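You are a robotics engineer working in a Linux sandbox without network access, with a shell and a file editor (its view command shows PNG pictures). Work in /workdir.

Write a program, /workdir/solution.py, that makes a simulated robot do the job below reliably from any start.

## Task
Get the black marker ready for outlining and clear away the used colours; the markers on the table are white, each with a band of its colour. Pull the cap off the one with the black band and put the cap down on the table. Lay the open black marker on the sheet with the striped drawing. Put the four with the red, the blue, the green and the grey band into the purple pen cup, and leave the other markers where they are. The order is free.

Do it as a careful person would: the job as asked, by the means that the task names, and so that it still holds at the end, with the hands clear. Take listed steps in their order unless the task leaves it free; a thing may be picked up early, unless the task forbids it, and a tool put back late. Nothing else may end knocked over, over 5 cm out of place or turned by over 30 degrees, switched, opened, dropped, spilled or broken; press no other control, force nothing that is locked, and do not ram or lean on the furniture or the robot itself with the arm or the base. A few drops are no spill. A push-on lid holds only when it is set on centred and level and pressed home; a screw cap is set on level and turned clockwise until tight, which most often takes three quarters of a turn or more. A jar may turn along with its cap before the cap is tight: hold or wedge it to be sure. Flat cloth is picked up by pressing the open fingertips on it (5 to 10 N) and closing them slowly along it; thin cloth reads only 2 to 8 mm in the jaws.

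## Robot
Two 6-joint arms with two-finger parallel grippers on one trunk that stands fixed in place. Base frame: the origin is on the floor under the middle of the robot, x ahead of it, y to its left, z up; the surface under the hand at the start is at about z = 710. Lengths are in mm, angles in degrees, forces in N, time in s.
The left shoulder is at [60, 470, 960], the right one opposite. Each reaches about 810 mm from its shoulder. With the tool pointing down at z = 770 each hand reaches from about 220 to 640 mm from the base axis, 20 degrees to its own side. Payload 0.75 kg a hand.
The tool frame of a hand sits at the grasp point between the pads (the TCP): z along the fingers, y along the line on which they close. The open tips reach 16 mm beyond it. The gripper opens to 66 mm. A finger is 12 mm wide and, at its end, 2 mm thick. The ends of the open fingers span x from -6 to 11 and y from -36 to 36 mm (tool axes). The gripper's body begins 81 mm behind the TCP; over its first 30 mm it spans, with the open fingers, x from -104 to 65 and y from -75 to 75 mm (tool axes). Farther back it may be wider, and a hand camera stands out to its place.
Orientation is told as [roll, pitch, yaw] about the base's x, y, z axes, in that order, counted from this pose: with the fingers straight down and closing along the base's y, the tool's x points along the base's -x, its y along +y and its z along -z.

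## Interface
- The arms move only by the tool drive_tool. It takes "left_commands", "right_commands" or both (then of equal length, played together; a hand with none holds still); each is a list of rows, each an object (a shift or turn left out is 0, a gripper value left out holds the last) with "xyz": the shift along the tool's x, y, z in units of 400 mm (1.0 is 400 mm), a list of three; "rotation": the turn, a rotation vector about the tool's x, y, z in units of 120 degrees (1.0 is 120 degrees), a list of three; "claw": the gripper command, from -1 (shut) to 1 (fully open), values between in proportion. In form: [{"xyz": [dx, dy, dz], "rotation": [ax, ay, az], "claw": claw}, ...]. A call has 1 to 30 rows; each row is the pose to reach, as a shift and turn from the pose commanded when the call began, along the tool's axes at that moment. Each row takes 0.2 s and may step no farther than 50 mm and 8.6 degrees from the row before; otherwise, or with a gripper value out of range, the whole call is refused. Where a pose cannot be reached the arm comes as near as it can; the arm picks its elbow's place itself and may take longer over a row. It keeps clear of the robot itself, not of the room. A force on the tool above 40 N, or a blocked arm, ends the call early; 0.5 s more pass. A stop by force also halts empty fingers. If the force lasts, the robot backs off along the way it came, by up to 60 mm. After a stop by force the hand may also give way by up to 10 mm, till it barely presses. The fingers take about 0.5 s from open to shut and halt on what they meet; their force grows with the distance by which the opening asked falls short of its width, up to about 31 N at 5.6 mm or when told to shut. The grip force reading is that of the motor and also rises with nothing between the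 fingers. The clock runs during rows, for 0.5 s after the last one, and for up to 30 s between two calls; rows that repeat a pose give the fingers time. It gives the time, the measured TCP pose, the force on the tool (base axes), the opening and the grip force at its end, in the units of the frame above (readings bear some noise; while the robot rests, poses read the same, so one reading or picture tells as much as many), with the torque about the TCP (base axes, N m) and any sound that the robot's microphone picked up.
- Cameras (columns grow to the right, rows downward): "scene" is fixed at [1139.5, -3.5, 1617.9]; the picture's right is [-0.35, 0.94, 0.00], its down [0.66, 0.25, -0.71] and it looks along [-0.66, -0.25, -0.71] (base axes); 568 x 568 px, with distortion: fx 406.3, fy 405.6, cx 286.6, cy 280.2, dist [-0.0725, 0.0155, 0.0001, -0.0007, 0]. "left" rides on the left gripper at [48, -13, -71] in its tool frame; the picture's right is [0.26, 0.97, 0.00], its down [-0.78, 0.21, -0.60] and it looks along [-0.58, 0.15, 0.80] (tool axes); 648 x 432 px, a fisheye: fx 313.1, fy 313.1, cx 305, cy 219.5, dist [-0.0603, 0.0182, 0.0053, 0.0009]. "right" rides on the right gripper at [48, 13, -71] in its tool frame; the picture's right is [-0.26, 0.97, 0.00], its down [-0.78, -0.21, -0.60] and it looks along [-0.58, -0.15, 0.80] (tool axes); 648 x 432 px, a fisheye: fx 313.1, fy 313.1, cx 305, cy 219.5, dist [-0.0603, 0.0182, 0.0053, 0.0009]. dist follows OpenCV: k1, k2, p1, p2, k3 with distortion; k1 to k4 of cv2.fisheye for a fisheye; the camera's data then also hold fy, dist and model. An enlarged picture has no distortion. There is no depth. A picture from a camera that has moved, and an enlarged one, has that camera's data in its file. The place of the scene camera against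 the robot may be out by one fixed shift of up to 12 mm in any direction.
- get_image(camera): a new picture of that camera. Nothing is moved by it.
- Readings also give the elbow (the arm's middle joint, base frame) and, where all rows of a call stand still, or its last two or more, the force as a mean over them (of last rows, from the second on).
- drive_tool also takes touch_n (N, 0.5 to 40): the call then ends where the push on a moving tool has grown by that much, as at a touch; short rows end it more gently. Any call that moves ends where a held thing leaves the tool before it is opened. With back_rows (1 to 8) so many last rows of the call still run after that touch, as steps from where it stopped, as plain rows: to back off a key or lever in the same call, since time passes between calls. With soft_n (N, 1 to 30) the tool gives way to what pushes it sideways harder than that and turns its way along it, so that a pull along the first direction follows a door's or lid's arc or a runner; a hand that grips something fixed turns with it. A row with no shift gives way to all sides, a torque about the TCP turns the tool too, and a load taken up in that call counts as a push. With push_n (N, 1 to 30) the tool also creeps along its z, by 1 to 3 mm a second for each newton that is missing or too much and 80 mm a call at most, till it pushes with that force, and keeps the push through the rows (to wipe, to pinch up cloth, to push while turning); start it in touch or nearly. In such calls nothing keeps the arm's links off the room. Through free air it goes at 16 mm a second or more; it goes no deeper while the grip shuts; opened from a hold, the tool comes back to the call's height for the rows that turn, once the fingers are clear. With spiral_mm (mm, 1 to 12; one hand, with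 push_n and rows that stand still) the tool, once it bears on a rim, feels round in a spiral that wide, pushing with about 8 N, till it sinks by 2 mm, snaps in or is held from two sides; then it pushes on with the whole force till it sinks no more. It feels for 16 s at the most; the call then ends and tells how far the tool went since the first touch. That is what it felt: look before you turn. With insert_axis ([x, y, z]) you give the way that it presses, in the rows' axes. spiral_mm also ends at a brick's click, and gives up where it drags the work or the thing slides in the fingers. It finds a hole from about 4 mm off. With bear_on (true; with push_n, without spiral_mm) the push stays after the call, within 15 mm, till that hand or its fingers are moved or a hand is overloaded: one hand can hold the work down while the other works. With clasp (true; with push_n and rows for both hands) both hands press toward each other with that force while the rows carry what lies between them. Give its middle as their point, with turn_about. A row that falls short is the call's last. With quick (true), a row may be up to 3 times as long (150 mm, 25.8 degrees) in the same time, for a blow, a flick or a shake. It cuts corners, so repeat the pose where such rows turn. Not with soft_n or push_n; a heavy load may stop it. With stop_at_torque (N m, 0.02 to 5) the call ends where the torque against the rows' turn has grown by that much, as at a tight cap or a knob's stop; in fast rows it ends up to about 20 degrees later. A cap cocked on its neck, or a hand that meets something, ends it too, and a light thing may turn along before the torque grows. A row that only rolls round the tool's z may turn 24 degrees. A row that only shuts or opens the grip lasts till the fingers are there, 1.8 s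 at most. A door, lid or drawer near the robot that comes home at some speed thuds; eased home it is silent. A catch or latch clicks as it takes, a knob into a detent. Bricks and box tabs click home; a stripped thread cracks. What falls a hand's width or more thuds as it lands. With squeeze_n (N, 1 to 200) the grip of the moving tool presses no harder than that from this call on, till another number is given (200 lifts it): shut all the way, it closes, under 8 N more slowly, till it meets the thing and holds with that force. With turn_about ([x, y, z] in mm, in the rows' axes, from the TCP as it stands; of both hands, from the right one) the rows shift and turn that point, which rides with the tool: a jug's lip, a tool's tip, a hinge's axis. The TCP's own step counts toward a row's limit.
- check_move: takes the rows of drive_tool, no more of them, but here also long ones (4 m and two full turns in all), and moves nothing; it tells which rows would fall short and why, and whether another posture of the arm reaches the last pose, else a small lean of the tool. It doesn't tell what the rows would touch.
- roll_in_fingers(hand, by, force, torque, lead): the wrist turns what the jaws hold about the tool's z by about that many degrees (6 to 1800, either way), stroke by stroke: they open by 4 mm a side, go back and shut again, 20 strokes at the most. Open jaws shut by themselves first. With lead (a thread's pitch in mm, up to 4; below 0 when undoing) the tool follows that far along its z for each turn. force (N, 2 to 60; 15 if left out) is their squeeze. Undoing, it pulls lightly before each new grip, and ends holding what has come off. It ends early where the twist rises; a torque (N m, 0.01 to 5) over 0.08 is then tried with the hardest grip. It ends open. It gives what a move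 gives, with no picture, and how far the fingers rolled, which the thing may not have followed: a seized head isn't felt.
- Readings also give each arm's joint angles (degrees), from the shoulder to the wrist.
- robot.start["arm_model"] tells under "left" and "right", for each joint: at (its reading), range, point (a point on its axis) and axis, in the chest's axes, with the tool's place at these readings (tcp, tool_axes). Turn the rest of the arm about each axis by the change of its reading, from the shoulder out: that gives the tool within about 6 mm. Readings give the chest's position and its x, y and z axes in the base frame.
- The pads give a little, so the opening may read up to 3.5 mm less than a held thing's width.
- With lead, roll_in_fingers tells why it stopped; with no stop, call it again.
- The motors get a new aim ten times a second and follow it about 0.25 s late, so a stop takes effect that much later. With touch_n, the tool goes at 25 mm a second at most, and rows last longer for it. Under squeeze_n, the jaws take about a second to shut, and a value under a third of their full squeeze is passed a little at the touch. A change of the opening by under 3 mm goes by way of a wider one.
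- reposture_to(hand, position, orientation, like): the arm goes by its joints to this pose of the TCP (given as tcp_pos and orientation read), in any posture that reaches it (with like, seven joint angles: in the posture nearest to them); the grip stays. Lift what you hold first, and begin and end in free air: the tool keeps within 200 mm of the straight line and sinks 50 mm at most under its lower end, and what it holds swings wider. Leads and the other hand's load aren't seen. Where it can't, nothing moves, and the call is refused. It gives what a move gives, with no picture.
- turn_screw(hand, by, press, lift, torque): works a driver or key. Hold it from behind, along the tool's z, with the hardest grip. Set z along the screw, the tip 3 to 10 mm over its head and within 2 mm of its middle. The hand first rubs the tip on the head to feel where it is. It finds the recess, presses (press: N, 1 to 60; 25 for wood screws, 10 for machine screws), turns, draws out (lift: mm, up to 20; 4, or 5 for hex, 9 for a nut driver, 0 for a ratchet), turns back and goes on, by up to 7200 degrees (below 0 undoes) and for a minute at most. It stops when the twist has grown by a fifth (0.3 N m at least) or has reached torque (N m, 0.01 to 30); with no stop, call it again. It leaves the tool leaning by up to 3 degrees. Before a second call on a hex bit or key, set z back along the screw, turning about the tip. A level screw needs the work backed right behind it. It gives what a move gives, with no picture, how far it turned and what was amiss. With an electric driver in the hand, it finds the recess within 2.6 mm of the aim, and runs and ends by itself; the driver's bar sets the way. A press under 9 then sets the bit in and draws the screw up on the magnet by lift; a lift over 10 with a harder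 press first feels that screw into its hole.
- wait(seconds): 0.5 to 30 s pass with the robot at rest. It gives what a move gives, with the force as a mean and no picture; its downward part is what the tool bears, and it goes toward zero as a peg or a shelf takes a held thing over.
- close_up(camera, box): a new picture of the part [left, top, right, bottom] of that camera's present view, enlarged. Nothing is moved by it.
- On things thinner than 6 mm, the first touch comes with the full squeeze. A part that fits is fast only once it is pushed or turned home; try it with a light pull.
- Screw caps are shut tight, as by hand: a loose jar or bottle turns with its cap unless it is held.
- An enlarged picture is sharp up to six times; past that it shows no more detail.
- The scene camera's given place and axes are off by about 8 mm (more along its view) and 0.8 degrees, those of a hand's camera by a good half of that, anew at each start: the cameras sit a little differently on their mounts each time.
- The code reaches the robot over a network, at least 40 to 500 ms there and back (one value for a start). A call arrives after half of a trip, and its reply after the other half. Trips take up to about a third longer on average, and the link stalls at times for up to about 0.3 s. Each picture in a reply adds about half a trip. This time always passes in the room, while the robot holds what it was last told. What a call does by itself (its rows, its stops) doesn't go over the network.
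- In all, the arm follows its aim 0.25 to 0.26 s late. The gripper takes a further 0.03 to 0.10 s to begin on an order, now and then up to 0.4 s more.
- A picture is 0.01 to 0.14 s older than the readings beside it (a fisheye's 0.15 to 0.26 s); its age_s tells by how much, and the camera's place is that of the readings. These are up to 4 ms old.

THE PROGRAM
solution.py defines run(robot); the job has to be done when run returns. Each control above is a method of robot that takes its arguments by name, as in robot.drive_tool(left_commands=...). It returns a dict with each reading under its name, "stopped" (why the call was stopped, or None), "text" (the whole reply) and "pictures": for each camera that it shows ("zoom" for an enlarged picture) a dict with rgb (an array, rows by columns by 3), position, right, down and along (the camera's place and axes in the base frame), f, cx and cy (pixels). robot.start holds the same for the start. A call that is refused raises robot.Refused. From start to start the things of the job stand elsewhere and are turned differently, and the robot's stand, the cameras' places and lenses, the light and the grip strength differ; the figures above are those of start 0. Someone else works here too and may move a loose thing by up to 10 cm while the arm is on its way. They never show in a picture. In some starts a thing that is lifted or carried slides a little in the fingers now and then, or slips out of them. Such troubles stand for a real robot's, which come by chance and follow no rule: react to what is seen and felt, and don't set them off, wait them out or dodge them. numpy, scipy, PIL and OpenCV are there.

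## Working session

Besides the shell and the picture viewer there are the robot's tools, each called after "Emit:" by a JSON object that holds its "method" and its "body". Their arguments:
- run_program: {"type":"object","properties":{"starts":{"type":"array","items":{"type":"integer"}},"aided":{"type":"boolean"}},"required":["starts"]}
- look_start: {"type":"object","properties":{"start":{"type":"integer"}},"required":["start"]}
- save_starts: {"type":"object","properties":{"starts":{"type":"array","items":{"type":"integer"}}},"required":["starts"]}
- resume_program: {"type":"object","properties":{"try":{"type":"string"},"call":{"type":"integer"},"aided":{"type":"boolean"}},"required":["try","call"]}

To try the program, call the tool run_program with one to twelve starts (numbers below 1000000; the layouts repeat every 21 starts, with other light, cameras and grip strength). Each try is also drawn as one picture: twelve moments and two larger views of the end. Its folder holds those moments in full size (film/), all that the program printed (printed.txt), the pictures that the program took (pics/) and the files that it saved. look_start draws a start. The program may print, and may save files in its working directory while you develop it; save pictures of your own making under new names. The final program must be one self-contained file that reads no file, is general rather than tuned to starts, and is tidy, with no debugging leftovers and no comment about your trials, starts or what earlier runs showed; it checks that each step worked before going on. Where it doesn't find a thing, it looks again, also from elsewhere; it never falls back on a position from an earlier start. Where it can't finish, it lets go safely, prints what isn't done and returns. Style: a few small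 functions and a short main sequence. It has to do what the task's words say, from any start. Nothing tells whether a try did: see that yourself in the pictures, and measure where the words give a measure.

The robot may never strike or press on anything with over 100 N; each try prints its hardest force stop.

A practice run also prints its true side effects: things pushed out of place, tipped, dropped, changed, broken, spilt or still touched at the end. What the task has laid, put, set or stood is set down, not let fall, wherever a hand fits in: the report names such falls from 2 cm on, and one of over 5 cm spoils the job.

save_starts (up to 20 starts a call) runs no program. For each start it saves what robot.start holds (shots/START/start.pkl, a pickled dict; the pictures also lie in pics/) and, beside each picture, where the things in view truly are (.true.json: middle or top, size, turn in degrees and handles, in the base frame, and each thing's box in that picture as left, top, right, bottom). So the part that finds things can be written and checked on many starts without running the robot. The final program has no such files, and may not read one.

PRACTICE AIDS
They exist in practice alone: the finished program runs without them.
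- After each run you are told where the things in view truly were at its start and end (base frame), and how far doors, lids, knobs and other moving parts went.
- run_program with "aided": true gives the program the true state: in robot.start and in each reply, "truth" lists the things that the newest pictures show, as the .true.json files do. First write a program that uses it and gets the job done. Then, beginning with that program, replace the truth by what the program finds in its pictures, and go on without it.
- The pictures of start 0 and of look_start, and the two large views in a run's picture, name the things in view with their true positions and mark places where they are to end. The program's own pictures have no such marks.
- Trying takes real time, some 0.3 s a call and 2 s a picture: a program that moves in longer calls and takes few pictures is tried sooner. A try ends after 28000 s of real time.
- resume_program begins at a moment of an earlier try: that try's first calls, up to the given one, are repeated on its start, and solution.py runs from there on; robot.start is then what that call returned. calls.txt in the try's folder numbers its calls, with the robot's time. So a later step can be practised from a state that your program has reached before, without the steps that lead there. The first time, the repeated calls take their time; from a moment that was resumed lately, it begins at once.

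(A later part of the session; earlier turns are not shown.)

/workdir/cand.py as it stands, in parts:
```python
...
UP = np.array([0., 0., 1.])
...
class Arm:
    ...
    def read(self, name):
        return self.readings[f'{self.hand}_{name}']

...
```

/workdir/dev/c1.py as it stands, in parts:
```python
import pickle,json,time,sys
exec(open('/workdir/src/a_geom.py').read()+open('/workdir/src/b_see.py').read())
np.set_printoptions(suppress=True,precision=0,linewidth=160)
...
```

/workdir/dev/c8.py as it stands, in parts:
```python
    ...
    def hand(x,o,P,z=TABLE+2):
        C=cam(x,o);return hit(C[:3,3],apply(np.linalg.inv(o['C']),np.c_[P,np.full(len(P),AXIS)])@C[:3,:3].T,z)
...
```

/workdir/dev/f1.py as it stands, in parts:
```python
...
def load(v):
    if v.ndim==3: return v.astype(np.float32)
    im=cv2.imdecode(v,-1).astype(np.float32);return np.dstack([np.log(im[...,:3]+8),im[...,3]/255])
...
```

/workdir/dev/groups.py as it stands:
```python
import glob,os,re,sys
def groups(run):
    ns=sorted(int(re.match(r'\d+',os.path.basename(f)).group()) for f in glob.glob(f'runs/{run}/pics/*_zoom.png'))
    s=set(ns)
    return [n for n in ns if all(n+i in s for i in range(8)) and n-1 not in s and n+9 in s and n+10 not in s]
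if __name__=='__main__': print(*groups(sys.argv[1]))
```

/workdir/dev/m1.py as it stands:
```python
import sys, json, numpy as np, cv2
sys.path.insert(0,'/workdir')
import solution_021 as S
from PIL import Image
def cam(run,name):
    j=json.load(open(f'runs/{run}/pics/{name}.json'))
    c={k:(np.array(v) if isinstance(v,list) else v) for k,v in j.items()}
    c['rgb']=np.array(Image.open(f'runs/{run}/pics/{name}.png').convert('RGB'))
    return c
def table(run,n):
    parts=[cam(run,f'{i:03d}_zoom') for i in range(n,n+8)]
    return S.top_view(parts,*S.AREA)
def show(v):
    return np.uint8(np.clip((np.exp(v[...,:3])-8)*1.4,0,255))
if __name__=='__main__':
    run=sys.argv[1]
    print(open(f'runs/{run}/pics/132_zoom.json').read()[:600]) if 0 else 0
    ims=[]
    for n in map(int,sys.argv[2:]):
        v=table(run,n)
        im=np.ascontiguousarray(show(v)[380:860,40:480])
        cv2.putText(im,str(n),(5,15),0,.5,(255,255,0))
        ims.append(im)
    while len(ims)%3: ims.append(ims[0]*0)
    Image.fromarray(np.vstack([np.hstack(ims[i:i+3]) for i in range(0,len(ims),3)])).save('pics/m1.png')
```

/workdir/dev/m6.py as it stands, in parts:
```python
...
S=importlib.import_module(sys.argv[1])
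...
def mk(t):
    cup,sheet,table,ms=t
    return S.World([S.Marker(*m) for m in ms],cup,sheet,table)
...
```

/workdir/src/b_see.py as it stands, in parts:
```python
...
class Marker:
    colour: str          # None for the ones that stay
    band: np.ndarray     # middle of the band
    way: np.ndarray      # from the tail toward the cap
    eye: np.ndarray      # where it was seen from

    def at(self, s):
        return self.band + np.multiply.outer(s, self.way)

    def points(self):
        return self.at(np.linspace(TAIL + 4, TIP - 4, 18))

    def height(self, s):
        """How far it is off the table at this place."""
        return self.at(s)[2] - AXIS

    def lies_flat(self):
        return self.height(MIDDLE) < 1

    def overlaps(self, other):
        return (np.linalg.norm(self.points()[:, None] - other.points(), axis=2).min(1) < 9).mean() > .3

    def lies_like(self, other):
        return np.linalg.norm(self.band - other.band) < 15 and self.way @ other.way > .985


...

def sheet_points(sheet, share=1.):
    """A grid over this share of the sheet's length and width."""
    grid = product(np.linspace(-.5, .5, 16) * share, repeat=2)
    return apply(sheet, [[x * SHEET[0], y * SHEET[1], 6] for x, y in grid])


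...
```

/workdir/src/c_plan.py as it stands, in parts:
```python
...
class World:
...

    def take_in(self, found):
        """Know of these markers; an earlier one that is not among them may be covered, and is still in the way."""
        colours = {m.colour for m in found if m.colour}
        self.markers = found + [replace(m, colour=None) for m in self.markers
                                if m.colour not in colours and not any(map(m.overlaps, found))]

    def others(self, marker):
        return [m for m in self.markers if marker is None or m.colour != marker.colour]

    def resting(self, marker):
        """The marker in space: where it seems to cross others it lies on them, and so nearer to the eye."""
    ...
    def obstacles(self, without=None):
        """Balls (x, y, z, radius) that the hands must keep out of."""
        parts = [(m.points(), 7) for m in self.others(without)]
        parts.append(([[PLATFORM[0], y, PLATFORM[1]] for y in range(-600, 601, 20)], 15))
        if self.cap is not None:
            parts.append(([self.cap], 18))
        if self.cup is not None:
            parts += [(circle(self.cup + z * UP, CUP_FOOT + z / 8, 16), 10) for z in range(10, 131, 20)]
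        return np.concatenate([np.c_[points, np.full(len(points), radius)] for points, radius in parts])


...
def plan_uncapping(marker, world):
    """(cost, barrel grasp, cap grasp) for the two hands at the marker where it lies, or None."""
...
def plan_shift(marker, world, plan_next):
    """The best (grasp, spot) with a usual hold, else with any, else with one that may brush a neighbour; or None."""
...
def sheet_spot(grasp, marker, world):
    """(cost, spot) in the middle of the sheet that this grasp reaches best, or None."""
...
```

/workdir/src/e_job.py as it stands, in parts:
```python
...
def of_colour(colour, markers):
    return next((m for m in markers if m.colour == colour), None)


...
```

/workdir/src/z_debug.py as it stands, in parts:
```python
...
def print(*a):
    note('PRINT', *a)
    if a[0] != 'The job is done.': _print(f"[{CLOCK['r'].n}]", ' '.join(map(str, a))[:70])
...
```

```bash
cd /workdir; cat src/e_job.py; cat src/z_pile.py; cat clean.py; cat dev/n2.py
```

```text
# ---------------------------------------------------------------- looking

def markers_in(cam, middle, world):
    """The markers that a hand's picture shows round this place."""
    low = np.round(middle[:2]) - 190
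    return find_markers(top_view([cam], low, low + 380), low, cam['position'], world.cap is not None)


def of_colour(colour, markers):
    return next((m for m in markers if m.colour == colour), None)


def search(rig, name, find):
    """Look over the table with the hands' cameras, first where the thing last was and behind the cup."""
    world, places = rig.world, [np.array([x, y, AXIS]) for x, y in product((290, 430, 570), range(-420, 421, 140))]
    likely = [world.last[name]] if name in world.last else []
    if world.cup is not None:
        likely.append(world.cup + 110 * unit((world.cup - rig.scene.picture()['position']) * [1, 1, 0]))
    first = likely[0] if likely else np.mean(places, 0)
    for place in likely + sorted(places, key=lambda place: np.linalg.norm(place - first)):
        arm = rig.arms['left' if place[1] > 0 else 'right']
        for T in viewpoints(arm.hand, place, 3, .85):
            arm.jaws(66)
            arm.travel(T)
            found = find(arm.picture(), place)
            note('search', name, place, found)
            if found is not None:
                arm.park()
                return found
        arm.park()
    raise Hopeless(f'the {name} is nowhere to be seen')


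def survey(rig):
    """Take stock of the table, with the arms out of the scene camera's way."""
    rig.park()
    world, (eye, view) = rig.world, rig.scene.table()
    world.cup, world.sheet = rig.scene.cup(), find_sheet(view, AREA[0])
    if world.cup is None:
        world.cup = search(rig, 'cup', lambda cam, _: find_cup(cam))
    if world.sheet is None:
        world.sheet = search(rig, 'sheet', lambda cam, _: find_sheet(top_view([cam], *AREA), AREA[0]))
    found = find_markers(view, AREA[0], eye, world.cap is not None)
    world.take_in([m for m in found if not in_line_with_cup(m.band, eye, world.cup)])
    world.last.update({f'{m.colour} marker': m.at(MIDDLE) for m in world.markers},
                      cup=world.cup, sheet=world.sheet[:3, 3])
    things = np.vstack([*world.last.values(), *(m.points() for m in world.markers), sheet_points(world.sheet, .8)])
    world.table = np.r_[things[:, :2], bare_table(view, AREA[0], things[:, :2])]
    note('world', [(m.colour, m.band[:2]) for m in world.markers], world.sheet[:2, 3], world.cup)


def locate(rig, colour):
    """The marker of this colour, from the last survey or else from a search."""
    if not of_colour(colour, rig.world.markers):
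        found = search(rig, f'{colour} marker', lambda cam, place: of_colour(colour, markers_in(cam, place, rig.world)))
        rig.world.take_in([found])
    return rig.world.resting(of_colour(colour, rig.world.markers))


def sight(rig, grasp, marker):
    """The marker as this hand sees it from near by, or else as the scene camera sees it once more."""
    def among(markers):
        return of_colour(marker.colour, filter(marker.lies_like, map(rig.world.resting, markers)))
    arm = rig.arms[grasp.hand]
    arm.jaws(66)
    for T in look_poses(grasp, marker, rig.world)[:3]:
        arm.travel(T)
        seen = markers_in(arm.picture(), marker.at(MIDDLE), rig.world)
        note('sight', marker.colour, grasp, [(m.colour, m.band - marker.band, np.degrees(np.cross(marker.way, m.way)[2])) for m in seen if m.colour == marker.colour or m.lies_like(marker)])
        if found := among(seen):
            return found
    survey(rig)
    found = among(rig.world.markers)
    if marker.colour in rig.world.put or not found:
        raise Trouble(f'the {marker.colour} marker is not where it was')
    return found


# ---------------------------------------------------------------- handling

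def tips_height(arm):
    return apply(arm.pose(), hand_points(arm.read('finger_gap')))[:, 2].min() - TABLE


def come_down(rig, grasp, marker, height=-12, step=2.5):
    """Bring the hand down at the marker's place till it rests on the table or is at this height."""
    arm, T = rig.arms[grasp.hand], grasp.pose(marker)
    arm.travel(shifted(T, 65 * UP), rig.world.cup)
    cup = rig.scene.cup()
    if cup is not None and np.linalg.norm(cup - rig.world.cup) > 20:
        raise Trouble('the cup was moved')
    arm.settle(shifted(T, 35 * UP), 3.)
    arm.lower(shifted(T, 18 * UP), shifted(T, height * UP), step)
    note('tips', tips_height(arm))
    rig.world.last[f'{marker.colour} marker'], rig.world.markers = marker.at(MIDDLE), rig.world.others(marker)


def take(rig, grasp, marker):
    """Set the open fingers round the marker, on the table or on what it lies on, and shut them."""
    arm, height = rig.arms[grasp.hand], marker.height(grasp.place)
    depth = min(height - 12, -3)
    arm.jaws(grasp.opening)
    come_down(rig, grasp, marker, depth)
    if not -12 < tips_height(arm) - height < 7:
        raise Trouble(f'the {arm.hand} fingers did not come down round the {marker.colour} marker')
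    if grasp.roll:           # the lower finger leaves the table as it closes in
        arm.jaws(18)
        arm.lower(arm.pose(), shifted(grasp.pose(marker), depth * UP), 2.5)
    if height > 6 or rig.world.on_sheet(apply(arm.pose(), [[0, -20, 16], [0, 20, 16]]), 10).any():
        arm.ease_off(1.5)    # fingers that shut on paper or on other markers would take those along
    arm.jaws(0)
    note('grip', arm.read('finger_gap'), arm.read('grip_force'), arm.pose()[:3, 3] - grasp.pose(marker)[:3, 3])
    if not arm.holds():
        raise Trouble(f'the {arm.hand} hand did not get the {marker.colour} marker')
    arm.held = grasp, marker


def lift(rig, arm):
    """Lift the held marker a little, and bring it away from the table's edge before it goes higher."""
    start, way = arm.pose(), way_inland(*arm.held, rig.world)
    note('inland', way, rig.world.inset(arm.held[1].at(MIDDLE)))
    arm.settle(shifted(start, way * UP), 6.)
    arm.follow([shifted(start, way)])


def pick(rig, grasp, marker):
    take(rig, grasp, sight(rig, grasp, marker))
    lift(rig, rig.arms[grasp.hand])


def let_go(arm):
    arm.held = None
    arm.jaws(max(28, arm.read('finger_gap')))
    arm.rise(45)


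def lay(rig, grasp, spot):
    """Set the held marker down at this spot."""
    if rig.world.on_sheet(spot.points(), 0).any():
        come_down(rig, grasp, spot, 8, 6)    # paper slides away from under a marker that is pressed on it
    else:
        come_down(rig, grasp, spot)
    snap(rig.arms[grasp.hand], 'lay')
    let_go(rig.arms[grasp.hand])


def shift(rig, marker, plan_next):
    """Lay the marker at a free spot from which the job can go on."""
    plan = plan_shift(marker, rig.world, plan_next)
    if plan is None:
        raise Hopeless(f'the {marker.colour} marker lies out of reach')
    grasp, spot = plan
    note('shift', spot)
    pick(rig, grasp, marker)
    lay(rig, grasp, spot)


def put_in_cup(rig, grasp):
    """Stand the held marker in the cup, after a last look at where the cup is."""
    arm, world = rig.arms[grasp.hand], rig.world
    for _ in range(4):
        entry = cup_entry(grasp, world)
        if entry is None:
            break
        arm.travel(cup_path(grasp, world.cup, *entry[1:])[0], world.cup)
        cup = rig.scene.cup()
        note('cup', entry, None if cup is None else cup - world.cup)
        if cup is None:          # the arm hides it
            cup = world.cup
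        moved, world.cup = np.linalg.norm(cup - world.cup) > 10, cup
        snap(arm, 'over')
        if not moved and arm.lower(*cup_path(grasp, cup, *entry[1:]), 6) < 30:
            arm.held = None
            arm.jaws(28)
            arm.follow([shifted(backed(arm.pose(), 35), 15 * UP)])
            snap(arm, 'out')
            return
    raise Trouble('the marker could not be brought into the cup')


def pull_cap(rig, barrel, cap, marker):
    """Hold the marker down by its tail, draw the cap off with the other hand and leave the cap on the table."""
    holder, puller = rig.arms[barrel.hand], rig.arms[cap.hand]
    seen = sight(rig, cap, marker)
    puller.park()
    take(rig, barrel, sight(rig, barrel, marker))
    take(rig, cap, seen)
    start, puller.heard = puller.pose(), ''
    try:
        puller.follow([shifted(start, s * seen.way + UP) for s in np.linspace(0, PULL, 16)[1:]])
        puller.settle(shifted(start, PULL * seen.way + UP), 4.)
    finally:
        drawn = (puller.pose() - start)[:3, 3] @ seen.way
        if 'pop' in puller.heard or drawn > PULL - 10 and puller.holds() and holder.holds():
            rig.world.cap = seen.at(cap.place + drawn)
    note('pull', puller.pose()[:3, 3] - start[:3, 3], puller.read('force'), puller.read('finger_gap'), holder.read('finger_gap'))
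    snap(puller, 'pulled')
    if rig.world.cap is None or drawn < PULL - 10:
        raise Trouble('the cap did not come clear of the marker')
    let_go(puller)
    puller.park()
    lift(rig, holder)


def free_hands(rig):
    """Lay back what is still held, and open the hands."""
    for arm in rig.arms.values():
        if arm.held and arm.pose()[2, 3] > TABLE + 35:
            if (cup := rig.scene.cup()) is not None:
                rig.world.cup = cup
            lay(rig, *arm.held)
        elif arm.read('finger_gap') < 20:
            let_go(arm)


# ---------------------------------------------------------------- the job

def clear_away(colour, rig):
    """One go at putting this marker into the cup; True once it was put there and is off the table."""
    survey(rig)
    if colour in rig.world.put and not of_colour(colour, rig.world.markers):
        return True
    marker = locate(rig, colour)
    if marker.lies_flat() and (plan := plan_clearing(marker, rig.world)):
        pick(rig, plan[1], marker)
        rig.world.put.discard(colour)
        put_in_cup(rig, plan[1])
        rig.world.put.add(colour)
    else:
        shift(rig, marker, plan_clearing)
    return False


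def make_ready(rig):
    """One go at uncapping the black marker and laying it on the sheet; True once it is seen lying there."""
    survey(rig)
    world, marker = rig.world, locate(rig, 'black')
    if 'black' in world.put and world.on_sheet(marker.points(), 0).all():
        return True
    world.put.discard('black')
    planner = plan_uncapping if world.cap is None else plan_laying
    plan = planner(marker, world) if marker.lies_flat() else None
    if plan is None:
        shift(rig, marker, planner)
        return False
    (pull_cap if world.cap is None else pick)(rig, *plan[1:], marker)
    spot = sheet_spot(plan[1], marker, world)
    if spot is None:
        raise Trouble('the sheet is out of reach')
    lay(rig, plan[1], spot[1])
    world.put.add('black')
    return False


def withdraw(rig):
    rig.park()
    return True


def persist(rig, step):
    """Repeat a step, each time with empty hands, till it finds its work done."""
    for _ in range(8):
        try:
            free_hands(rig)
            if step(rig):
                return True
        except (Trouble, rig.robot.Refused) as trouble:
            print(trouble)
            if isinstance(trouble, Hopeless):
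                break
    return False


def run(robot):
    rig = Rig(robot)
    steps = {f'put the {colour} marker into the cup': partial(clear_away, colour) for colour in USED}
    steps['uncap the black marker and lay it on the sheet'] = make_ready
    if persist(rig, calibrate):
        for _ in range(2):       # what was in a marker's way may be gone by the second round
            steps = {name: step for name, step in steps.items() if not persist(rig, step)}
    persist(rig, withdraw)
    print('Not done: ' + '; '.join(steps) if steps else 'The job is done.')


def pile_run(robot):
    rig = Rig(robot); world = rig.world
    rng = np.random.default_rng(int(abs(robot.start['left_tcp_pos'][0] * 1000 + robot.start['right_tcp_pos'][1] * 10)))
    persist(rig, calibrate)
    def put_on_pile(colour, rig):
        survey(rig); marker = locate(rig, colour)
        stay = sorted((m for m in world.markers if m.colour is None), key=lambda m: np.linalg.norm(m.at(MIDDLE)[:2] - world.sheet[:2, 3] - [70, 225]))[:3]
        centre = np.mean([m.at(MIDDLE) for m in stay], 0)
        picks = grasps(marker, world.obstacles(marker), HANDS, (*BY_BARREL, BY_CAP)[:5 + (colour != 'black')], (0, 12, 22, 32), (0, -11, 11))[:20]
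        rest = replace(world, markers=[m for m in world.markers if m.colour]).obstacles(marker)
        for _ in range(300):
            way = heading(rng.uniform(0, 360)); mid = centre + [*rng.normal(0, 18, 2), 12]
            spot = replace(marker, band=mid - MIDDLE * way, way=way)
            if (KDTree(spot.points()).query(rest[:, :3])[0] - rest[:, 3]).min() < 8: continue
            if g := next((p for p in picks if fitted(p, spot, rest)), None):
                pick(rig, g, marker); come_down(rig, g, spot, 8, 6); let_go(rig.arms[g.hand])
                print('piled', colour, (mid - centre)[:2].round(), round(np.degrees(np.arctan2(way[1], way[0]))))
                return True
        return True
    for colour in (*USED, 'black'):
        persist(rig, partial(put_on_pile, colour))
        ok = persist(rig, make_ready if colour == 'black' else partial(clear_away, colour))
        if not ok: print('FAILED', colour)
    persist(rig, withdraw)
_run = pile_run
_locate = locate
def locate(rig, colour):
    m = _locate(rig, colour); note('locate', colour, m.band, m.way * 100, len(rig.world.markers)); return m
import re, ast, sys
text = ''.join(open(f'src/{n}.py').read() for n in ('a_geom', 'b_see', 'c_plan', 'd_act', 'e_job'))
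lines = [l for l in text.split('\n') if not re.match(r'\s*(note|snap)\(', l) and not l.endswith('# note') and 'FEAT' not in l]
text = '\n'.join(lines).rstrip() + '\n'
text = re.sub(r'\n+(?=# -{10})', '\n\n\n', text)
text = re.sub(r'\n{4,}', '\n\n\n', text)
tree = ast.parse(text)
open(sys.argv[1] if len(sys.argv) > 1 else 'solution.py', 'w').write(text)
names = [n.id for n in ast.walk(tree) if isinstance(n, ast.Name) and isinstance(n.ctx, ast.Load)] + [n.attr for n in ast.walk(tree) if isinstance(n, ast.Attribute)]
defined = [n.name for n in ast.walk(tree) if isinstance(n, (ast.FunctionDef, ast.ClassDef))] + [a.asname or a.name for n in ast.walk(tree) if isinstance(n, (ast.Import, ast.ImportFrom)) for a in n.names] + [n.id for n in ast.walk(tree) if isinstance(n, ast.Name) and isinstance(n.ctx, ast.Store)]
print('unused', sorted(set(defined) - set(names)))
import builtins
args = [a.arg for n in ast.walk(tree) if isinstance(n, ast.arguments) for a in n.args]
print('undefined', sorted({n.id for n in ast.walk(tree) if isinstance(n, ast.Name)} - set(defined) - set(args) - set(dir(builtins))))
print('long', [(i + 1, len(l)) for i, l in enumerate(text.split('\n')) if len(l) > 120], len(text.split('\n')))
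import sys,pickle; sys.path.insert(0,'/workdir')
import cand as C, numpy as np
np.set_printoptions(suppress=True,precision=0)
D={}
for p in (0,1): D.update(pickle.load(open(f'dev/seq{p}.pkl','rb')))
total=0
for run,seq in sorted(D.items()):
    w=C.World([]); cup=None; handled=None; said=set()
    for k,(n,c,ms) in enumerate(seq):
        cup=c if c is not None else cup
        found=[C.Marker(*m) for m in ms]
        if cup is not None: found=[m for m in found if not C.in_line_with_cup(m.band,m.eye,cup)]
        if handled: w.markers=w.others(handled)
        w.take_in(found); total+=1
        nones=[m for m in w.markers if m.colour is None]
        if len(nones)!=3 and len(nones) not in said:
            said.add(len(nones)); print(run,n,'anonymous',len(nones),[m.band[:2] for m in nones])
        for m in w.markers:
            if m.colour and not (r:=w.resting(m)).lies_flat(): print(run,n,'RAISED',m.colour,r.at(C.MIDDLE),r.way*100,'apparent',m.at(C.MIDDLE))
        handled=next((m for col in (*C.USED,'black') for m in w.markers if m.colour==col),None)
print(len(D),total)
```

View /workdir/pics/m1.png

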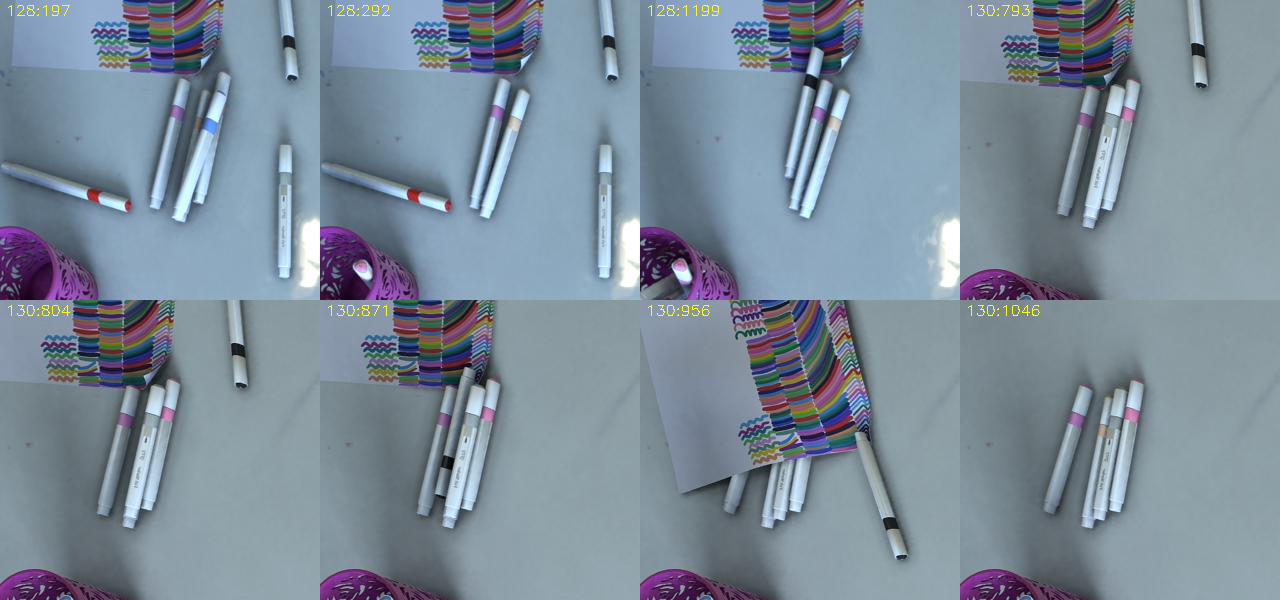

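```bash
cd /workdir; ls runs | tail -5; ls runs/024*; cat notes.sh; ls dev; cat dev/n3.py; cat dev/m12.py
```

```text
023_start144
024_start111
024_start117
024_start128
024_start130
runs/024_start111:
calls.txt
dump.pkl
film
film.png
notes.txt
pics
printed.txt
solution.py
views.pkl

runs/024_start117:
calls.txt
dump.pkl
film
film.png
notes.txt
pics
printed.txt
solution.py
views.pkl

runs/024_start128:
calls.txt
dump.pkl
film
film.png
notes.txt
pics
printed.txt
solution.py
views.pkl

runs/024_start130:
calls.txt
dump.pkl
film
film.png
notes.txt
pics
printed.txt
solution.py
views.pkl
#!/bin/bash
# usage: notes.sh run [width]
grep -v " world " runs/$1/notes.txt | sed -E 's/Grasp\(hand=.(.)[a-z]*., place=([-0-9.]*), tilt=([0-9]*), roll=([-0-9]*), opening=([0-9]*), cost=\(?([0-9]*\.?[0-9]?)[0-9]*\)?\)/\1\2\/t\3\/r\4\/o\5\/c\6/g; s/([0-9]\.[0-9]{2})[0-9]+/\1/g; s/  +/ /g' | cut -c1-${2:-230}
a1.py
a2.py
a3.py
a4.py
a5.py
a6.py
a7.py
a8.py
a9.py
b1.py
b2.py
base.py
c1.py
c10.py
c2.py
c3.py
c4.py
c5.py
c6.py
c7.py
c8.py
c9.py
calls.py
d1.py
d2.py
det.py
det2.py
det3.py
e1.py
e2.py
e3.py
e4.py
ends.py
f1.py
f2.py
g1.py
g2.py
g3.py
groups.py
h1.py
h2.py
h3.py
h4.py
k1.py
k2.py
m1.py
m10.py
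m11.py
m12.py
m13.py
m3.py
m4.py
m5.py
m6.py
m7.py
m8.py
m9.py
n1.py
n2.py
n3.py
o0.txt
o1.txt
q.py
seq0.pkl
seq1.pkl
views.py
w128.pkl
worlds.pkl
from m1 import *
ims=[]
for a in sys.argv[1:]:
    run,n=a.split(':'); v=table(run,int(n)); y0={'128':330,'130':410,'117':370,'111':320}[run[-3:]]
    im=np.ascontiguousarray(np.uint8(np.clip((np.exp(v[...,:3])-8)*1.1,0,255))[y0:y0+300,110:430]); cv2.putText(im,run[-3:]+':'+n,(5,15),0,.5,(255,255,0)); ims.append(im)
while len(ims)%4: ims.append(ims[0]*0)
Image.fromarray(np.vstack([np.hstack(ims[i:i+4]) for i in range(0,len(ims),4)])).save('pics/m1.png')
from m6 import *
part=int(sys.argv[2]); T={r:a[2] for r,(a,b) in W}; stat={}
for i,(run,kind,w,m) in enumerate(cases(240)):
    if i%2!=part: continue
    w.table=np.r_[w.table,T[run]]
    planner={'used':S.plan_clearing,'capped':S.plan_uncapping,'open':S.plan_laying}[kind]
    if planner(m,w): continue
    tiers=[]; real=S.best_spot
    S.best_spot=lambda p,*a: tiers.append(len(p)) or real(p,*a)
    t=time.time(); plan=S.plan_shift(m,w,planner); S.best_spot=real
    k=(len(tiers) if plan else 0); stat[k]=stat.get(k,0)+1
    if k!=1 or time.time()-t>40: print(i,kind,tiers,plan and (plan[0].hand[0],plan[0].place,plan[0].free_end,plan[0].tilt,plan[0].roll),round(time.time()-t),'s',flush=True)
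print(stat)
```

```bash
cd /workdir; cat dev/m1.py dev/m6.py dev/n1.py; ./notes.sh 024_start128 260 | tail -30; cat runs/024_start128/printed.txt | head -30
```

```text
import sys, json, numpy as np, cv2
sys.path.insert(0,'/workdir')
import solution_021 as S
from PIL import Image
def cam(run,name):
    j=json.load(open(f'runs/{run}/pics/{name}.json'))
    c={k:(np.array(v) if isinstance(v,list) else v) for k,v in j.items()}
    c['rgb']=np.array(Image.open(f'runs/{run}/pics/{name}.png').convert('RGB'))
    return c
def table(run,n):
    parts=[cam(run,f'{i:03d}_zoom') for i in range(n,n+8)]
    return S.top_view(parts,*S.AREA)
def show(v):
    return np.uint8(np.clip((np.exp(v[...,:3])-8)*1.4,0,255))
if __name__=='__main__':
    run=sys.argv[1]
    print(open(f'runs/{run}/pics/132_zoom.json').read()[:600]) if 0 else 0
    ims=[]
    for n in map(int,sys.argv[2:]):
        v=table(run,n)
        im=np.ascontiguousarray(show(v)[380:860,40:480])
        cv2.putText(im,str(n),(5,15),0,.5,(255,255,0))
        ims.append(im)
    while len(ims)%3: ims.append(ims[0]*0)
    Image.fromarray(np.vstack([np.hstack(ims[i:i+3]) for i in range(0,len(ims),3)])).save('pics/m1.png')
import sys, pickle, importlib, time, numpy as np
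sys.path.insert(0,'/workdir')
S=importlib.import_module(sys.argv[1])
W=pickle.load(open('dev/worlds.pkl','rb'))
def mk(t):
    cup,sheet,table,ms=t
    return S.World([S.Marker(*m) for m in ms],cup,sheet,table)
def cases(n,seed=0):
    rng=np.random.default_rng(seed); out=[]
    while len(out)<n:
        run,(a,b)=W[rng.integers(len(W))]
        kind=rng.choice(['used','used','used','used','capped','open'])
        w0=mk(a)
        if kind=='used':
            k=rng.integers(4); colour=S.USED[k]; m0=S.of_colour(colour,w0.markers)
            if not m0: continue
            w=mk(a); w.markers=[m for m in w.markers if m.colour not in S.USED[:k+1]]
            p,q=m0.at(S.MIDDLE),w.cup
        else:
            colour='black'; m0=S.of_colour(colour,w0.markers); w=mk(b); w.markers=[m for m in w.markers if m.colour is None]
            if not m0: continue
            spot=np.array([rng.uniform(300,500),w.cup[1]+rng.uniform(-100,50),S.AXIS])
            p,q=(m0.at(S.MIDDLE),spot) if kind=='capped' else (spot,w.sheet[:3,3])
        mid=p+(q-p)*rng.uniform()+rng.normal(0,45,3); mid[2]=S.AXIS
        way=S.heading(rng.uniform(0,360)); m=S.Marker(colour,mid-S.MIDDLE*way,way)
        pts=m.points()
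        if w.inset(mid)<0 or np.linalg.norm((pts-w.cup)[:,:2],axis=1).min()<S.CUP_FOOT+6: continue
        if any(np.linalg.norm(pts[:,None]-o.points(),axis=2).min()<12 for o in w.markers): continue
        if kind=='open': w.cap=np.array([200,400,S.AXIS])
        w.markers.append(m); out.append((run,kind,w,m))
    return out
if __name__=='__main__':
    t=time.time(); bad=[]; n=int(sys.argv[2]); stat={}
    for i,(run,kind,w,m) in enumerate(cases(n)):
        planner={'used':S.plan_clearing,'capped':S.plan_uncapping,'open':S.plan_laying}[kind]
        if planner(m,w): r='direct'
        else:
            real=S.free_spots; hit=[]
            S.free_spots=lambda *a: hit.append(1) or []
            S.plan_shift(m,w,planner); S.free_spots=real
            r='shift' if hit else 'none'
        stat[kind,r]=stat.get((kind,r),0)+1
        if r=='none':
            pts=m.points(); d=np.linalg.norm((pts-w.cup)[:,:2],axis=1)
            bad.append(i); print(i,kind,'mid',m.at(S.MIDDLE)[:2].round(),'head',round(np.degrees(np.arctan2(m.way[1],m.way[0]))),'cup',w.cup[:2].round(),'d',d.min().round(),d.max().round(),'other',min(np.linalg.norm(pts[:,None]-o.points(),axis=2).min() for o in w.markers[:-1]).round(),flush=True)
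    print({f'{k[0]} {k[1]}':v for k,v in sorted(stat.items())},round(time.time()-t),'s')
import sys; sys.path.insert(0,'/workdir')
from m1 import cam, table
from groups import groups
import cand as C, numpy as np, os, pickle
part=int(sys.argv[1]); out={}
runs=[r for r in sorted(os.listdir('runs')) if r[:3] in('021','022','023')][part::2]
for run in runs:
    G=groups(run); seq=[]
    for k,n in enumerate(G):
        if 0<k<len(G)-1 and n-G[k-1]==11: continue
        eye=cam(run,f'{n-1:03d}_scene')['position']
        ms=C.find_markers(table(run,n),C.AREA[0],eye,k==len(G)-1)
        seq.append((n,C.find_cup(cam(run,f'{n+9:03d}_zoom')),[(m.colour,m.band,m.way,m.eye) for m in ms]))
    out[run]=seq; pickle.dump(out,open(f'dev/seq{part}.pkl','wb'))
[983 1324s] lower [16.3 16.1 15.4 15.4 15.4] [ 2.9 6.5 9.2 12.9] [ 0.4 -0.8 15.5] [-9.8, -5.3, 6.5]
[984 1326s] grip 11.1 33.6 [ 0. -0.9 3.1]
[984 1326s] inland [ 0. 0. 30.] 193.41
[988 1331s] STOPPED stopped in row 13 (right hand): the held thing left the tool; the commanded pose is now th [139.3, 242.0, 1076.0] [-1.0, 0.7, -0.5] [70.8, -29.9, 0.0, 115.7, 0.1, 82.6, 4.7]
[988 1331s] SOUND heard thud
[988 1331s] PRINT the marker slipped out of the right hand
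[1006 1347s] locate green [551.1 -88.2 716. ] [13.1 99.1 0. ] 4
[1013 1370s] unsettled [-1.6 -1.3 -5.3] 5.0 [ 30. 48.8 59.1 10.5 65.1 -56.4] [29.0, 49.5, 0.0, 59.1, 11.5, 66.7, -55.9]
[1015 1372s] sight green Grasp(hand='right', place=-76.0, free_end=36.0, tilt=22, roll=12, opening=26, cost=(5.26)) [('green', ([2.2, 0.6, 0. ]), (-2.49))]
[1026 1384s] unsettled [ 0.6 1.3 -1.8] 2.0 [ 29.1 46.7 83.8 21.1 28.1 -70. ] [28.3, 47.3, 0.0, 83.4, 21.8, 29.4, -69.2]
[1036 1392s] lower [22.5 21. 17.1 15.9 15.9] [ 6.5 6.2 10. 11.5] [-0. -0.5 15.9] [-10.5, -5.4, 5.7]
[1036 1392s] tips -1.05
[1042 1397s] lower [16. 15.3 15.3 15.2] [ 8.1 11.1 12. ] [ 1. 0.3 15.2] [-0.2, -0.3, 5.3]
[1043 1399s] grip 11.3 33.1 [-0.4 0.6 2.3]
[1043 1399s] inland [ 0. 0. 30.] 161.85
[1051 1411s] cup (1.0, ([0., 1., 0.]), 15) [-0. -0. 0.]
[1078 1432s] lower [25.4 19.5 12.1 6.7 1. ] [5.3 4.8 4.3 4.7] [0.4 1.3 1. ] [1.2, 2.8, 4.7]
[1107 1448s] locate black [ 571.4 -197.9 716. ] [ 7.8 99.7 0. ] 3
[1114 1482s] sight black Grasp(hand='right', place=-40.0, free_end=36.0, tilt=22, roll=0, opening=36, cost=0.0) [('black', ([ 1.9, -0.1, 0. ]), (-1.49))]
[1130 1496s] lower [18.4 16.7 13.2 13. 13. ] [ 5.1 6.5 9.5 14. ] [ 0.9 0.8 13.1] [-13.7, -3.7, 7.4]
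[1130 1496s] tips -0.25
[1131 1498s] grip 11.2 32.7 [1.8 0.8 1.1]
[1131 1498s] inland [ 0. 0. 30.] 139.79
[1149 1521s] unsettled [-0.6 -1.1 -4.3] 2.0 [ 47.6 61.6 49.2 -17.2 83.6 132.5] [46.7, 62.3, 0.0, 49.1, -16.3, 85.0, 133.1]
[1153 1524s] lower [5.7 5.6 5.3 2.2 0.5] [-0.5 3.4 6.1 4.4] [-0.2 1.8 0.5] [-8.4, -8.0, 4.4]
[1153 1524s] tips 19.27
[1155 1528s] PRINT piled black [ 1. -39.] -81
[1170 1541s] locate black [ 453.3 -161.5 716. ] [ 23.3 -97.2 0. ] 3
[1170 1541s] PRINT the black marker lies out of reach
[1170 1541s] PRINT FAILED black
[163] piled blue [13. 16.] -69
[331] piled grey [ 3. -3.] -51
[392] the right fingers did not come down round the grey marker
[651] piled red [-9.  7.] 105
[701] the marker slipped out of the right hand
[935] piled green [35. 13.] 126
[988] the marker slipped out of the right hand
[1155] piled black [  1. -39.] -81
[1170] the black marker lies out of reach
[1170] FAILED black
```

```bash
cd /workdir; grep " world " runs/024_start128/notes.txt | cut -c1-420 | tail -8; echo; grep " world " runs/024_start130/notes.txt | cut -c1-420 | tail -8; ./notes.sh 024_start130 260 | tail -32; nproc
```

```text
[787 1088s] world [('green', ([353.5, 214.7])), ('red', ([ 538.6, -100. ])), ('black', ([ 571.4, -197.9])), (None, ([ 460.9, -129. ])), (None, ([ 475.4, -119.7]))] [ 412. -318.] [344.6  47.6 710. ]
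[874 1185s] world [('green', ([353.5, 214.7])), ('black', ([ 571.4, -197.9])), (None, ([ 460.8, -129. ])), (None, ([ 475.1, -119.9]))] [ 412. -318.] [344.5  47.4 710. ]
[885 1185s] world [('green', ([353.5, 214.7])), ('black', ([ 571.4, -197.9])), (None, ([ 460.9, -129. ])), (None, ([ 475.1, -119.8]))] [ 412. -318.] [344.5  47.5 710. ]
[950 1276s] world [('green', ([483.1, -56.7])), ('black', ([ 571.4, -197.9])), (None, ([ 460.8, -129. ])), (None, ([ 475.2, -119.8]))] [ 412. -318.] [344.5  47.5 710. ]
[1006 1347s] world [('black', ([ 571.4, -197.9])), ('green', ([551.1, -88.2])), (None, ([ 460.5, -129.2])), (None, ([ 474.9, -120.2]))] [ 412. -318.] [344.5  47.5 710. ]
[1096 1448s] world [('black', ([ 571.4, -197.8])), (None, ([ 460.5, -129.2])), (None, ([ 474.8, -120.2]))] [ 412. -318.] [344.4  47.6 710. ]
[1107 1448s] world [('black', ([ 571.4, -197.9])), (None, ([ 460.5, -129.2])), (None, ([ 475.4, -120.1]))] [ 412. -318.] [344.5  47.7 710. ]
[1170 1541s] world [('black', ([ 453.3, -161.5])), (None, ([ 460.8, -129.4])), (None, ([ 475.1, -120. ]))] [ 412. -318.] [344.5  47.7 710. ]

[549 914s] world [('red', ([386.7, -23.1])), ('black', ([ 530.3, -101. ])), ('green', ([313.7, 317.2])), (None, ([418. , -31.9])), ('grey', ([442.7, -30.4])), (None, ([460. , -37.2]))] [ 368. -218.] [405.  177.9 710. ]
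[618 1010s] world [('black', ([ 530.2, -101. ])), ('green', ([313.7, 317.2])), (None, ([417.7, -32.2])), ('grey', ([442.5, -30.3])), (None, ([460.1, -37.1]))] [ 372. -214.] [404.9 177.9 710. ]
[629 1010s] world [('black', ([ 530.3, -101. ])), ('green', ([313.7, 317.2])), (None, ([417.7, -32.2])), ('grey', ([442.5, -30.3])), (None, ([460.3, -37.1]))] [ 368. -214.] [404.9 177.9 710. ]
[686 1115s] world [('green', ([374.6,  -5.9])), ('black', ([ 530.2, -101.1])), (None, ([417.7, -32.2])), ('grey', ([442.6, -30.3])), (None, ([460.1, -37. ]))] [ 372. -218.] [404.9 177.9 710. ]
[765 1228s] world [('black', ([ 530.2, -101.1])), (None, ([417.1, -31.5])), ('grey', ([442.6, -30.2])), (None, ([460.4, -37.1]))] [ 368. -214.] [404.8 177.9 710. ]
[776 1228s] world [('black', ([ 530.2, -101.1])), (None, ([417.1, -31.6])), ('grey', ([442.6, -30.2])), (None, ([460.6, -37. ]))] [ 368. -214.] [404.9 177.9 710. ]
[843 1343s] world [('black', ([419.6,  10.7])), ('grey', ([442.6, -30.3])), (None, ([460.6, -37. ])), (None, ([416. , -32.1]))] [ 368. -214.] [404.7 177.9 710. ]
[928 1476s] world [('black', ([544.4,  72.6])), (None, ([442.6, -30.3])), (None, ([460.6, -37. ])), (None, ([416. , -32.1]))] [ 400. -126.] [404.8 177.9 710. ]
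[1327 2410s] search sheet [ 430. -420. 716.] None
[1333 2425s] search sheet [ 430. -420. 716.] None
[1340 2442s] search sheet [ 430. -420. 716.] None
[1349 2466s] search sheet [ 290. -420. 716.] None
[1356 2484s] search sheet [ 290. -420. 716.] None
[1361 2495s] search sheet [ 290. -420. 716.] None
[1369 2514s] search sheet [570. 140. 716.] None
[1376 2531s] search sheet [570. 140. 716.] None
[1382 2544s] search sheet [570. 140. 716.] None
[1393 2574s] search sheet [ 570. -420. 716.] None
[1400 2591s] search sheet [ 570. -420. 716.] None
[1406 2606s] search sheet [ 570. -420. 716.] None
[1416 2634s] search sheet [430. 280. 716.] None
[1422 2647s] search sheet [430. 280. 716.] None
[1429 2664s] search sheet [430. 280. 716.] None
[1438 2689s] search sheet [290. 280. 716.] None
[1445 2705s] search sheet [290. 280. 716.] None
[1452 2722s] search sheet [290. 280. 716.] None
[1462 2749s] search sheet [570. 280. 716.] None
[1469 2766s] search sheet [570. 280. 716.] None
[1476 2784s] search sheet [570. 280. 716.] None
[1485 2809s] search sheet [430. 420. 716.] None
[1492 2825s] search sheet [430. 420. 716.] None
[1498 2841s] search sheet [430. 420. 716.] None
[1506 2862s] search sheet [290. 420. 716.] None
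[1511 2872s] search sheet [290. 420. 716.] None
[1518 2890s] search sheet [290. 420. 716.] None
[1527 2916s] search sheet [570. 420. 716.] None
[1533 2931s] search sheet [570. 420. 716.] None
[1540 2948s] search sheet [570. 420. 716.] None
[1544 2962s] PRINT the sheet is nowhere to be seen
[1544 2962s] PRINT FAILED black
2
```

```bash
cd /workdir; python3 - <<'E'
import re
p='src/b_see.py'; s=open(p).read()
s=s.replace("""    eye: np.ndarray      # where it was seen from
""","""    eye: np.ndarray      # where it was seen from
    seen: bool = True    # at the last look
""")
s=s.replace("""    def lies_like(self, other):
        return np.linalg.norm(self.band - other.band) < 15 and self.way @ other.way > .985
""","""    def distance(self, other):
        return np.linalg.norm(self.band - other.band)

    def lies_like(self, other):
        return self.distance(other) < 15 and self.way @ other.way > .985
""")
open(p,'w').write(s)
p='src/c_plan.py'; s=open(p).read()
a=s.index('    def take_in'); b=s.index('    def others')
s=s[:a]+'''    def take_in(self, found):
        """Know of these markers; an earlier one that is not among them may be covered, and is still in the way."""
        missing = self.markers
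        for new in found:
            same = min((old for old in missing if old.colour == new.colour or new.distance(old) < 6),
                       key=new.distance, default=None)
            missing = [old for old in missing if old is not same]
        self.markers = found + [replace(old, seen=False) for old in missing]

'''+s[b:]
s=s.replace("""        if self.cap is not None:
            parts.append(([self.cap], 18))
""","""        if self.sheet is not None:       # its corners may curl up
            parts.append((sheet_points(self.sheet, .93, 2) - 6 * UP, 20))
        if self.cap is not None:
            parts.append(([self.cap], 18))
""")
open(p,'w').write(s)
p='src/b_see.py'; s=open(p).read()
s=s.replace("def sheet_points(sheet, share=1.):","def sheet_points(sheet, share, n=16):").replace("np.linspace(-.5, .5, 16) * share","np.linspace(-.5, .5, n) * share")
open(p,'w').write(s)
p='src/e_job.py'; s=open(p).read()
s=s.replace("if m.colour == colour), None)","if m.colour == colour and m.seen), None)")
open(p,'w').write(s)
E
grep -n "sheet_points(" src/*.py; python3 clean.py cand.py; sed -i 's/if m.colour is None\]/if m.colour is None or not m.seen]/' dev/n2.py; python3 dev/n2.py; cat src/z_debug.py; python3 - <<'E'
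import pickle
d=pickle.load(open('/workdir/runs/024_start128/dump.pkl','rb')); print(type(d), len(d), list(d)[:5] if isinstance(d,dict) else [type(x) for x in d[:3]])
E
```

```text
src/b_see.py:256:def sheet_points(sheet, share, n=16):
src/c_plan.py:50:            parts.append((sheet_points(self.sheet, .93, 2) - 6 * UP, 20))
src/c_plan.py:190:    things = np.r_[world.obstacles(marker)[:, :3], sheet_points(world.sheet, .95)]
src/e_job.py:49:    things = np.vstack([*world.last.values(), *(m.points() for m in world.markers), sheet_points(world.sheet, .8)])
unused ['_', '__init__', 'run']
undefined ['trouble']
long [] 1198
021_start117 200 RAISED blue [488. -99. 723.] [-96.  27.  12.] apparent [479. -89. 716.]
021_start117 237 RAISED blue [488. -99. 723.] [-96.  27.  12.] apparent [479. -89. 716.]
021_start117 274 RAISED blue [488. -99. 723.] [-96.  25.  12.] apparent [479. -90. 716.]
021_start117 308 RAISED blue [488. -99. 723.] [-96.  25.  12.] apparent [479. -90. 716.]
021_start117 338 RAISED blue [ 488. -101.  723.] [-96.  24.  14.] apparent [479. -91. 716.]
021_start117 371 RAISED blue [ 488. -100.  723.] [-96.  23.  14.] apparent [479. -91. 716.]
021_start117 404 RAISED blue [ 488. -101.  723.] [-96.  23.  14.] apparent [479. -91. 716.]
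021_start117 436 RAISED blue [ 488. -101.  723.] [-96.  24.  14.] apparent [479. -92. 716.]
021_start117 469 RAISED blue [ 489. -101.  723.] [-96.  23.  14.] apparent [480. -92. 716.]
021_start117 500 RAISED blue [ 489. -101.  723.] [-96.  23.  14.] apparent [480. -92. 716.]
021_start119 132 anonymous 2 [array([ 413., -126.]), array([ 454., -131.])]
022_start130 129 anonymous 2 [array([425., -30.]), array([469., -34.])]
022_start132 175 RAISED blue [ 425. -124.  728.] [-99. -10.   0.] apparent [ 415. -124.  716.]
022_start132 209 RAISED blue [ 425. -124.  728.] [-99. -10.   0.] apparent [ 415. -124.  716.]
023_start128 232 RAISED blue [496. -65. 728.] [-69.  72.   0.] apparent [491. -69. 716.]
023_start128 306 RAISED blue [495. -66. 728.] [-68.  73.   0.] apparent [490. -69. 716.]
023_start128 401 anonymous 4 [array([627., -41.]), array([ 476., -116.]), array([ 517., -122.]), array([ 501., -103.])]
023_start128 401 RAISED blue [495. -66. 728.] [-68.  73.   0.] apparent [490. -69. 716.]
023_start128 492 anonymous 5 [array([396., -35.]), array([627., -41.]), array([ 476., -116.]), array([ 517., -122.]), array([ 501., -103.])]
023_start128 492 RAISED blue [495. -66. 728.] [-68.  73.   0.] apparent [490. -69. 716.]
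023_start128 583 anonymous 6 [array([373., 233.]), array([396., -35.]), array([627., -41.]), array([ 476., -116.]), array([ 517., -122.]), array([ 501., -103.])]
023_start128 583 RAISED blue [495. -66. 728.] [-68.  73.   0.] apparent [490. -69. 716.]
023_start128 664 RAISED blue [495. -66. 728.] [-68.  73.   0.] apparent [490. -69. 716.]
023_start128 765 anonymous 7 [array([510., 113.]), array([373., 233.]), array([396., -35.]), array([627., -41.]), array([ 476., -116.]), array([ 517., -122.]), array([ 501., -103.])]
023_start128 765 RAISED blue [495. -66. 728.] [-68.  73.   0.] apparent [490. -69. 716.]
023_start128 776 RAISED blue [495. -66. 728.] [-68.  73.   0.] apparent [490. -69. 716.]
33 261


# ---- debug only
import pickle, traceback
np.set_printoptions(suppress=True, precision=1, linewidth=200)
LOG, VIEWS, CLOCK = [], [], {}
def note(*a):
    LOG.append(f"[{CLOCK['r'].n} {CLOCK['r'].t:.0f}s] " + ' '.join(str(x) for x in a).replace('array', '').replace('np.float64', ''))
def snap(arm, name):
    if SNAPS:
        c = arm.picture(); s = CLOCK['r'].get_image(camera='scene')['pictures']['scene']
        u, v = np.clip(project(s, arm.pose()[:3, 3] - [0, 0, 30]), 50, 517).astype(int)
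        z = CLOCK['r'].close_up(camera='scene', box=[int(u - 50), int(v - 50), int(u + 50), int(v + 50)])['pictures']['zoom']
        cv2.imwrite(f"snap_{CLOCK['r'].n:03d}_{name}.jpg", np.hstack([c['rgb'], cv2.resize(z['rgb'], (432, 432))])[..., ::-1])
class Spy:
    def __init__(s, r): s.r, s.start, s.Refused, s.n, s.t = r, r.start, r.Refused, 0, 0
    def __getattr__(s, k):
        def f(**kw):
            s.n += 1; r = getattr(s.r, k)(**kw); s.t = r.get('time_s', s.t)
            if r.get('stopped'):
                h = 'left' if 'left' in r['stopped'] else 'right'; note('STOPPED', r['stopped'][:90], r[h + '_tcp_pos'], r[h + '_force'], r[h + '_joint angles'])
            for key in r:
                if 'sound' in key or 'hear' in key: note('SOUND', key, r[key])
            return r
        return f
_find, _run, _print = find_markers, run, print
def find_markers(view, low, eye, uncapped):
    out = _find(view, low, eye, uncapped)
    VIEWS.append((CLOCK['r'].n, cv2.imencode('.png', np.uint8(np.clip(np.dstack([np.exp(view[..., :3]) - 7.5, view[..., 3] * 255]), 0, 255)))[1], low, eye, [(m.colour, m.band, m.way) for m in out], uncapped))
    return out
def print(*a):
    note('PRINT', *a)
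    if a[0] != 'The job is done.': _print(f"[{CLOCK['r'].n}]", ' '.join(map(str, a))[:70])
_fit = fit_errors
DUMP = {}
def fit_errors(sights, eye):
    DUMP['sights'], DUMP['eye'] = sights, eye
    return _fit(sights, eye)
def run(robot):
    CLOCK['r'] = Spy(robot)
    try: _run(CLOCK['r'])
    except Exception: note(traceback.format_exc()); _print('CRASH', traceback.format_exc()[-200:])
    open('notes.txt', 'w').write('\n'.join(LOG) + '\n'); pickle.dump(VIEWS, open('views.pkl', 'wb')); pickle.dump(DUMP, open('dump.pkl', 'wb'))
<class 'dict'> 2 ['sights', 'eye']
```

```bash
cd /workdir; sed -i 's/S.Marker(\*m) for m in ms/S.Marker(*m[:3],EYE) for m in ms/; s/m=S.Marker(colour,mid-S.MIDDLE\*way,way)/m=S.Marker(colour,mid-S.MIDDLE*way,way,EYE)/; s/^def mk/EYE=np.array([1139.,0,1618])\ndef mk/' dev/m6.py
cat > dev/p1.py <<'E'
from m6 import *
out=[]
for run,(a,b) in W:
    w=mk(a); row=[]
    for colour in (*S.USED,'black'):
        m=S.of_colour(colour,w.markers)
        if not m: row.append(None); continue
        p=(S.plan_uncapping if colour=='black' else S.plan_clearing)(m,w)
        row.append(round(float(p[0]),1) if p else '-')
        if colour=='black':
            g=S.plan_shift(m,w,S.plan_uncapping) if not p else None
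            row.append(g and (g[0].hand[0],g[0].place,g[0].tilt,tuple(g[1].band[:2].astype(int).tolist())))
            q=p or S.plan_uncapping(g[1],w)
            sp=S.sheet_spot(q[1],m,w); row.append(sp and round(float(sp[0]),1))
        w.markers=w.others(m)
    print(run,row,flush=True)
E
(python3 dev/p1.py solution_023 > dev/o0.txt &  python3 dev/p1.py cand > dev/o1.txt; wait); diff dev/o0.txt dev/o1.txt; wc -l dev/o1.txt; head -30 dev/o1.txt
```

```text
0a1,11
> 022_start121 [3.2, 0.7, '-', 2.4, '-', ('r', -76.0, 22, (465, 25)), 0.7]
> 022_start123 [6.3, 5.7, 1.5, 0.7, '-', ('r', -58.0, 22, (340, 100)), 0.1]
> 022_start124 [3.0, 2.2, '-', 1.2, '-', ('r', -76.0, 22, (490, 0)), 0.8]
> 022_start125 [6.3, 5.2, '-', None, '-', ('r', -76.0, 40, (540, 125)), 1.2]
> 022_start126 [4.3, 1.0, 1.8, None, '-', ('r', -40.0, 22, (290, -50)), 1.2]
> 022_start128 [5.4, '-', 0.2, 0.0, '-', ('r', -76.0, 40, (465, 100)), 1.3]
> 022_start130 [4.9, 6.9, 2.3, 0.4, '-', ('r', -76.0, 22, (290, 200)), 0.8]
> 022_start131 [4.5, 4.8, 2.1, None, '-', ('r', -40.0, 22, (315, -25)), 1.3]
> 022_start132 [2.2, 0.3, 2.8, None, '-', ('r', -40.0, 22, (315, -75)), 1.3]
> 022_start133 [3.3, '-', 5.1, 1.3, '-', ('r', -76.0, 22, (490, -25)), 1.2]
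> 022_start134 [3.8, 3.7, 3.5, 0.9, '-', ('r', -76.0, 22, (340, 125)), 0.0]
11 dev/o1.txt
022_start121 [3.2, 0.7, '-', 2.4, '-', ('r', -76.0, 22, (465, 25)), 0.7]
022_start123 [6.3, 5.7, 1.5, 0.7, '-', ('r', -58.0, 22, (340, 100)), 0.1]
022_start124 [3.0, 2.2, '-', 1.2, '-', ('r', -76.0, 22, (490, 0)), 0.8]
022_start125 [6.3, 5.2, '-', None, '-', ('r', -76.0, 40, (540, 125)), 1.2]
022_start126 [4.3, 1.0, 1.8, None, '-', ('r', -40.0, 22, (290, -50)), 1.2]
022_start128 [5.4, '-', 0.2, 0.0, '-', ('r', -76.0, 40, (465, 100)), 1.3]
022_start130 [4.9, 6.9, 2.3, 0.4, '-', ('r', -76.0, 22, (290, 200)), 0.8]
022_start131 [4.5, 4.8, 2.1, None, '-', ('r', -40.0, 22, (315, -25)), 1.3]
022_start132 [2.2, 0.3, 2.8, None, '-', ('r', -40.0, 22, (315, -75)), 1.3]
022_start133 [3.3, '-', 5.1, 1.3, '-', ('r', -76.0, 22, (490, -25)), 1.2]
022_start134 [3.8, 3.7, 3.5, 0.9, '-', ('r', -76.0, 22, (340, 125)), 0.0]
Traceback (most recent call last):
  File "/workdir/dev/p1.py", line 4, in <module>
    w=mk(a); row=[]
  File "/workdir/dev/m6.py", line 8, in mk
    return S.World([S.Marker(*m[:3],EYE) for m in ms],cup,sheet,table)
                    ~~~~~~~~^^^^^^^^^^^^
TypeError: Marker.__init__() takes 4 positional arguments but 5 were given
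```

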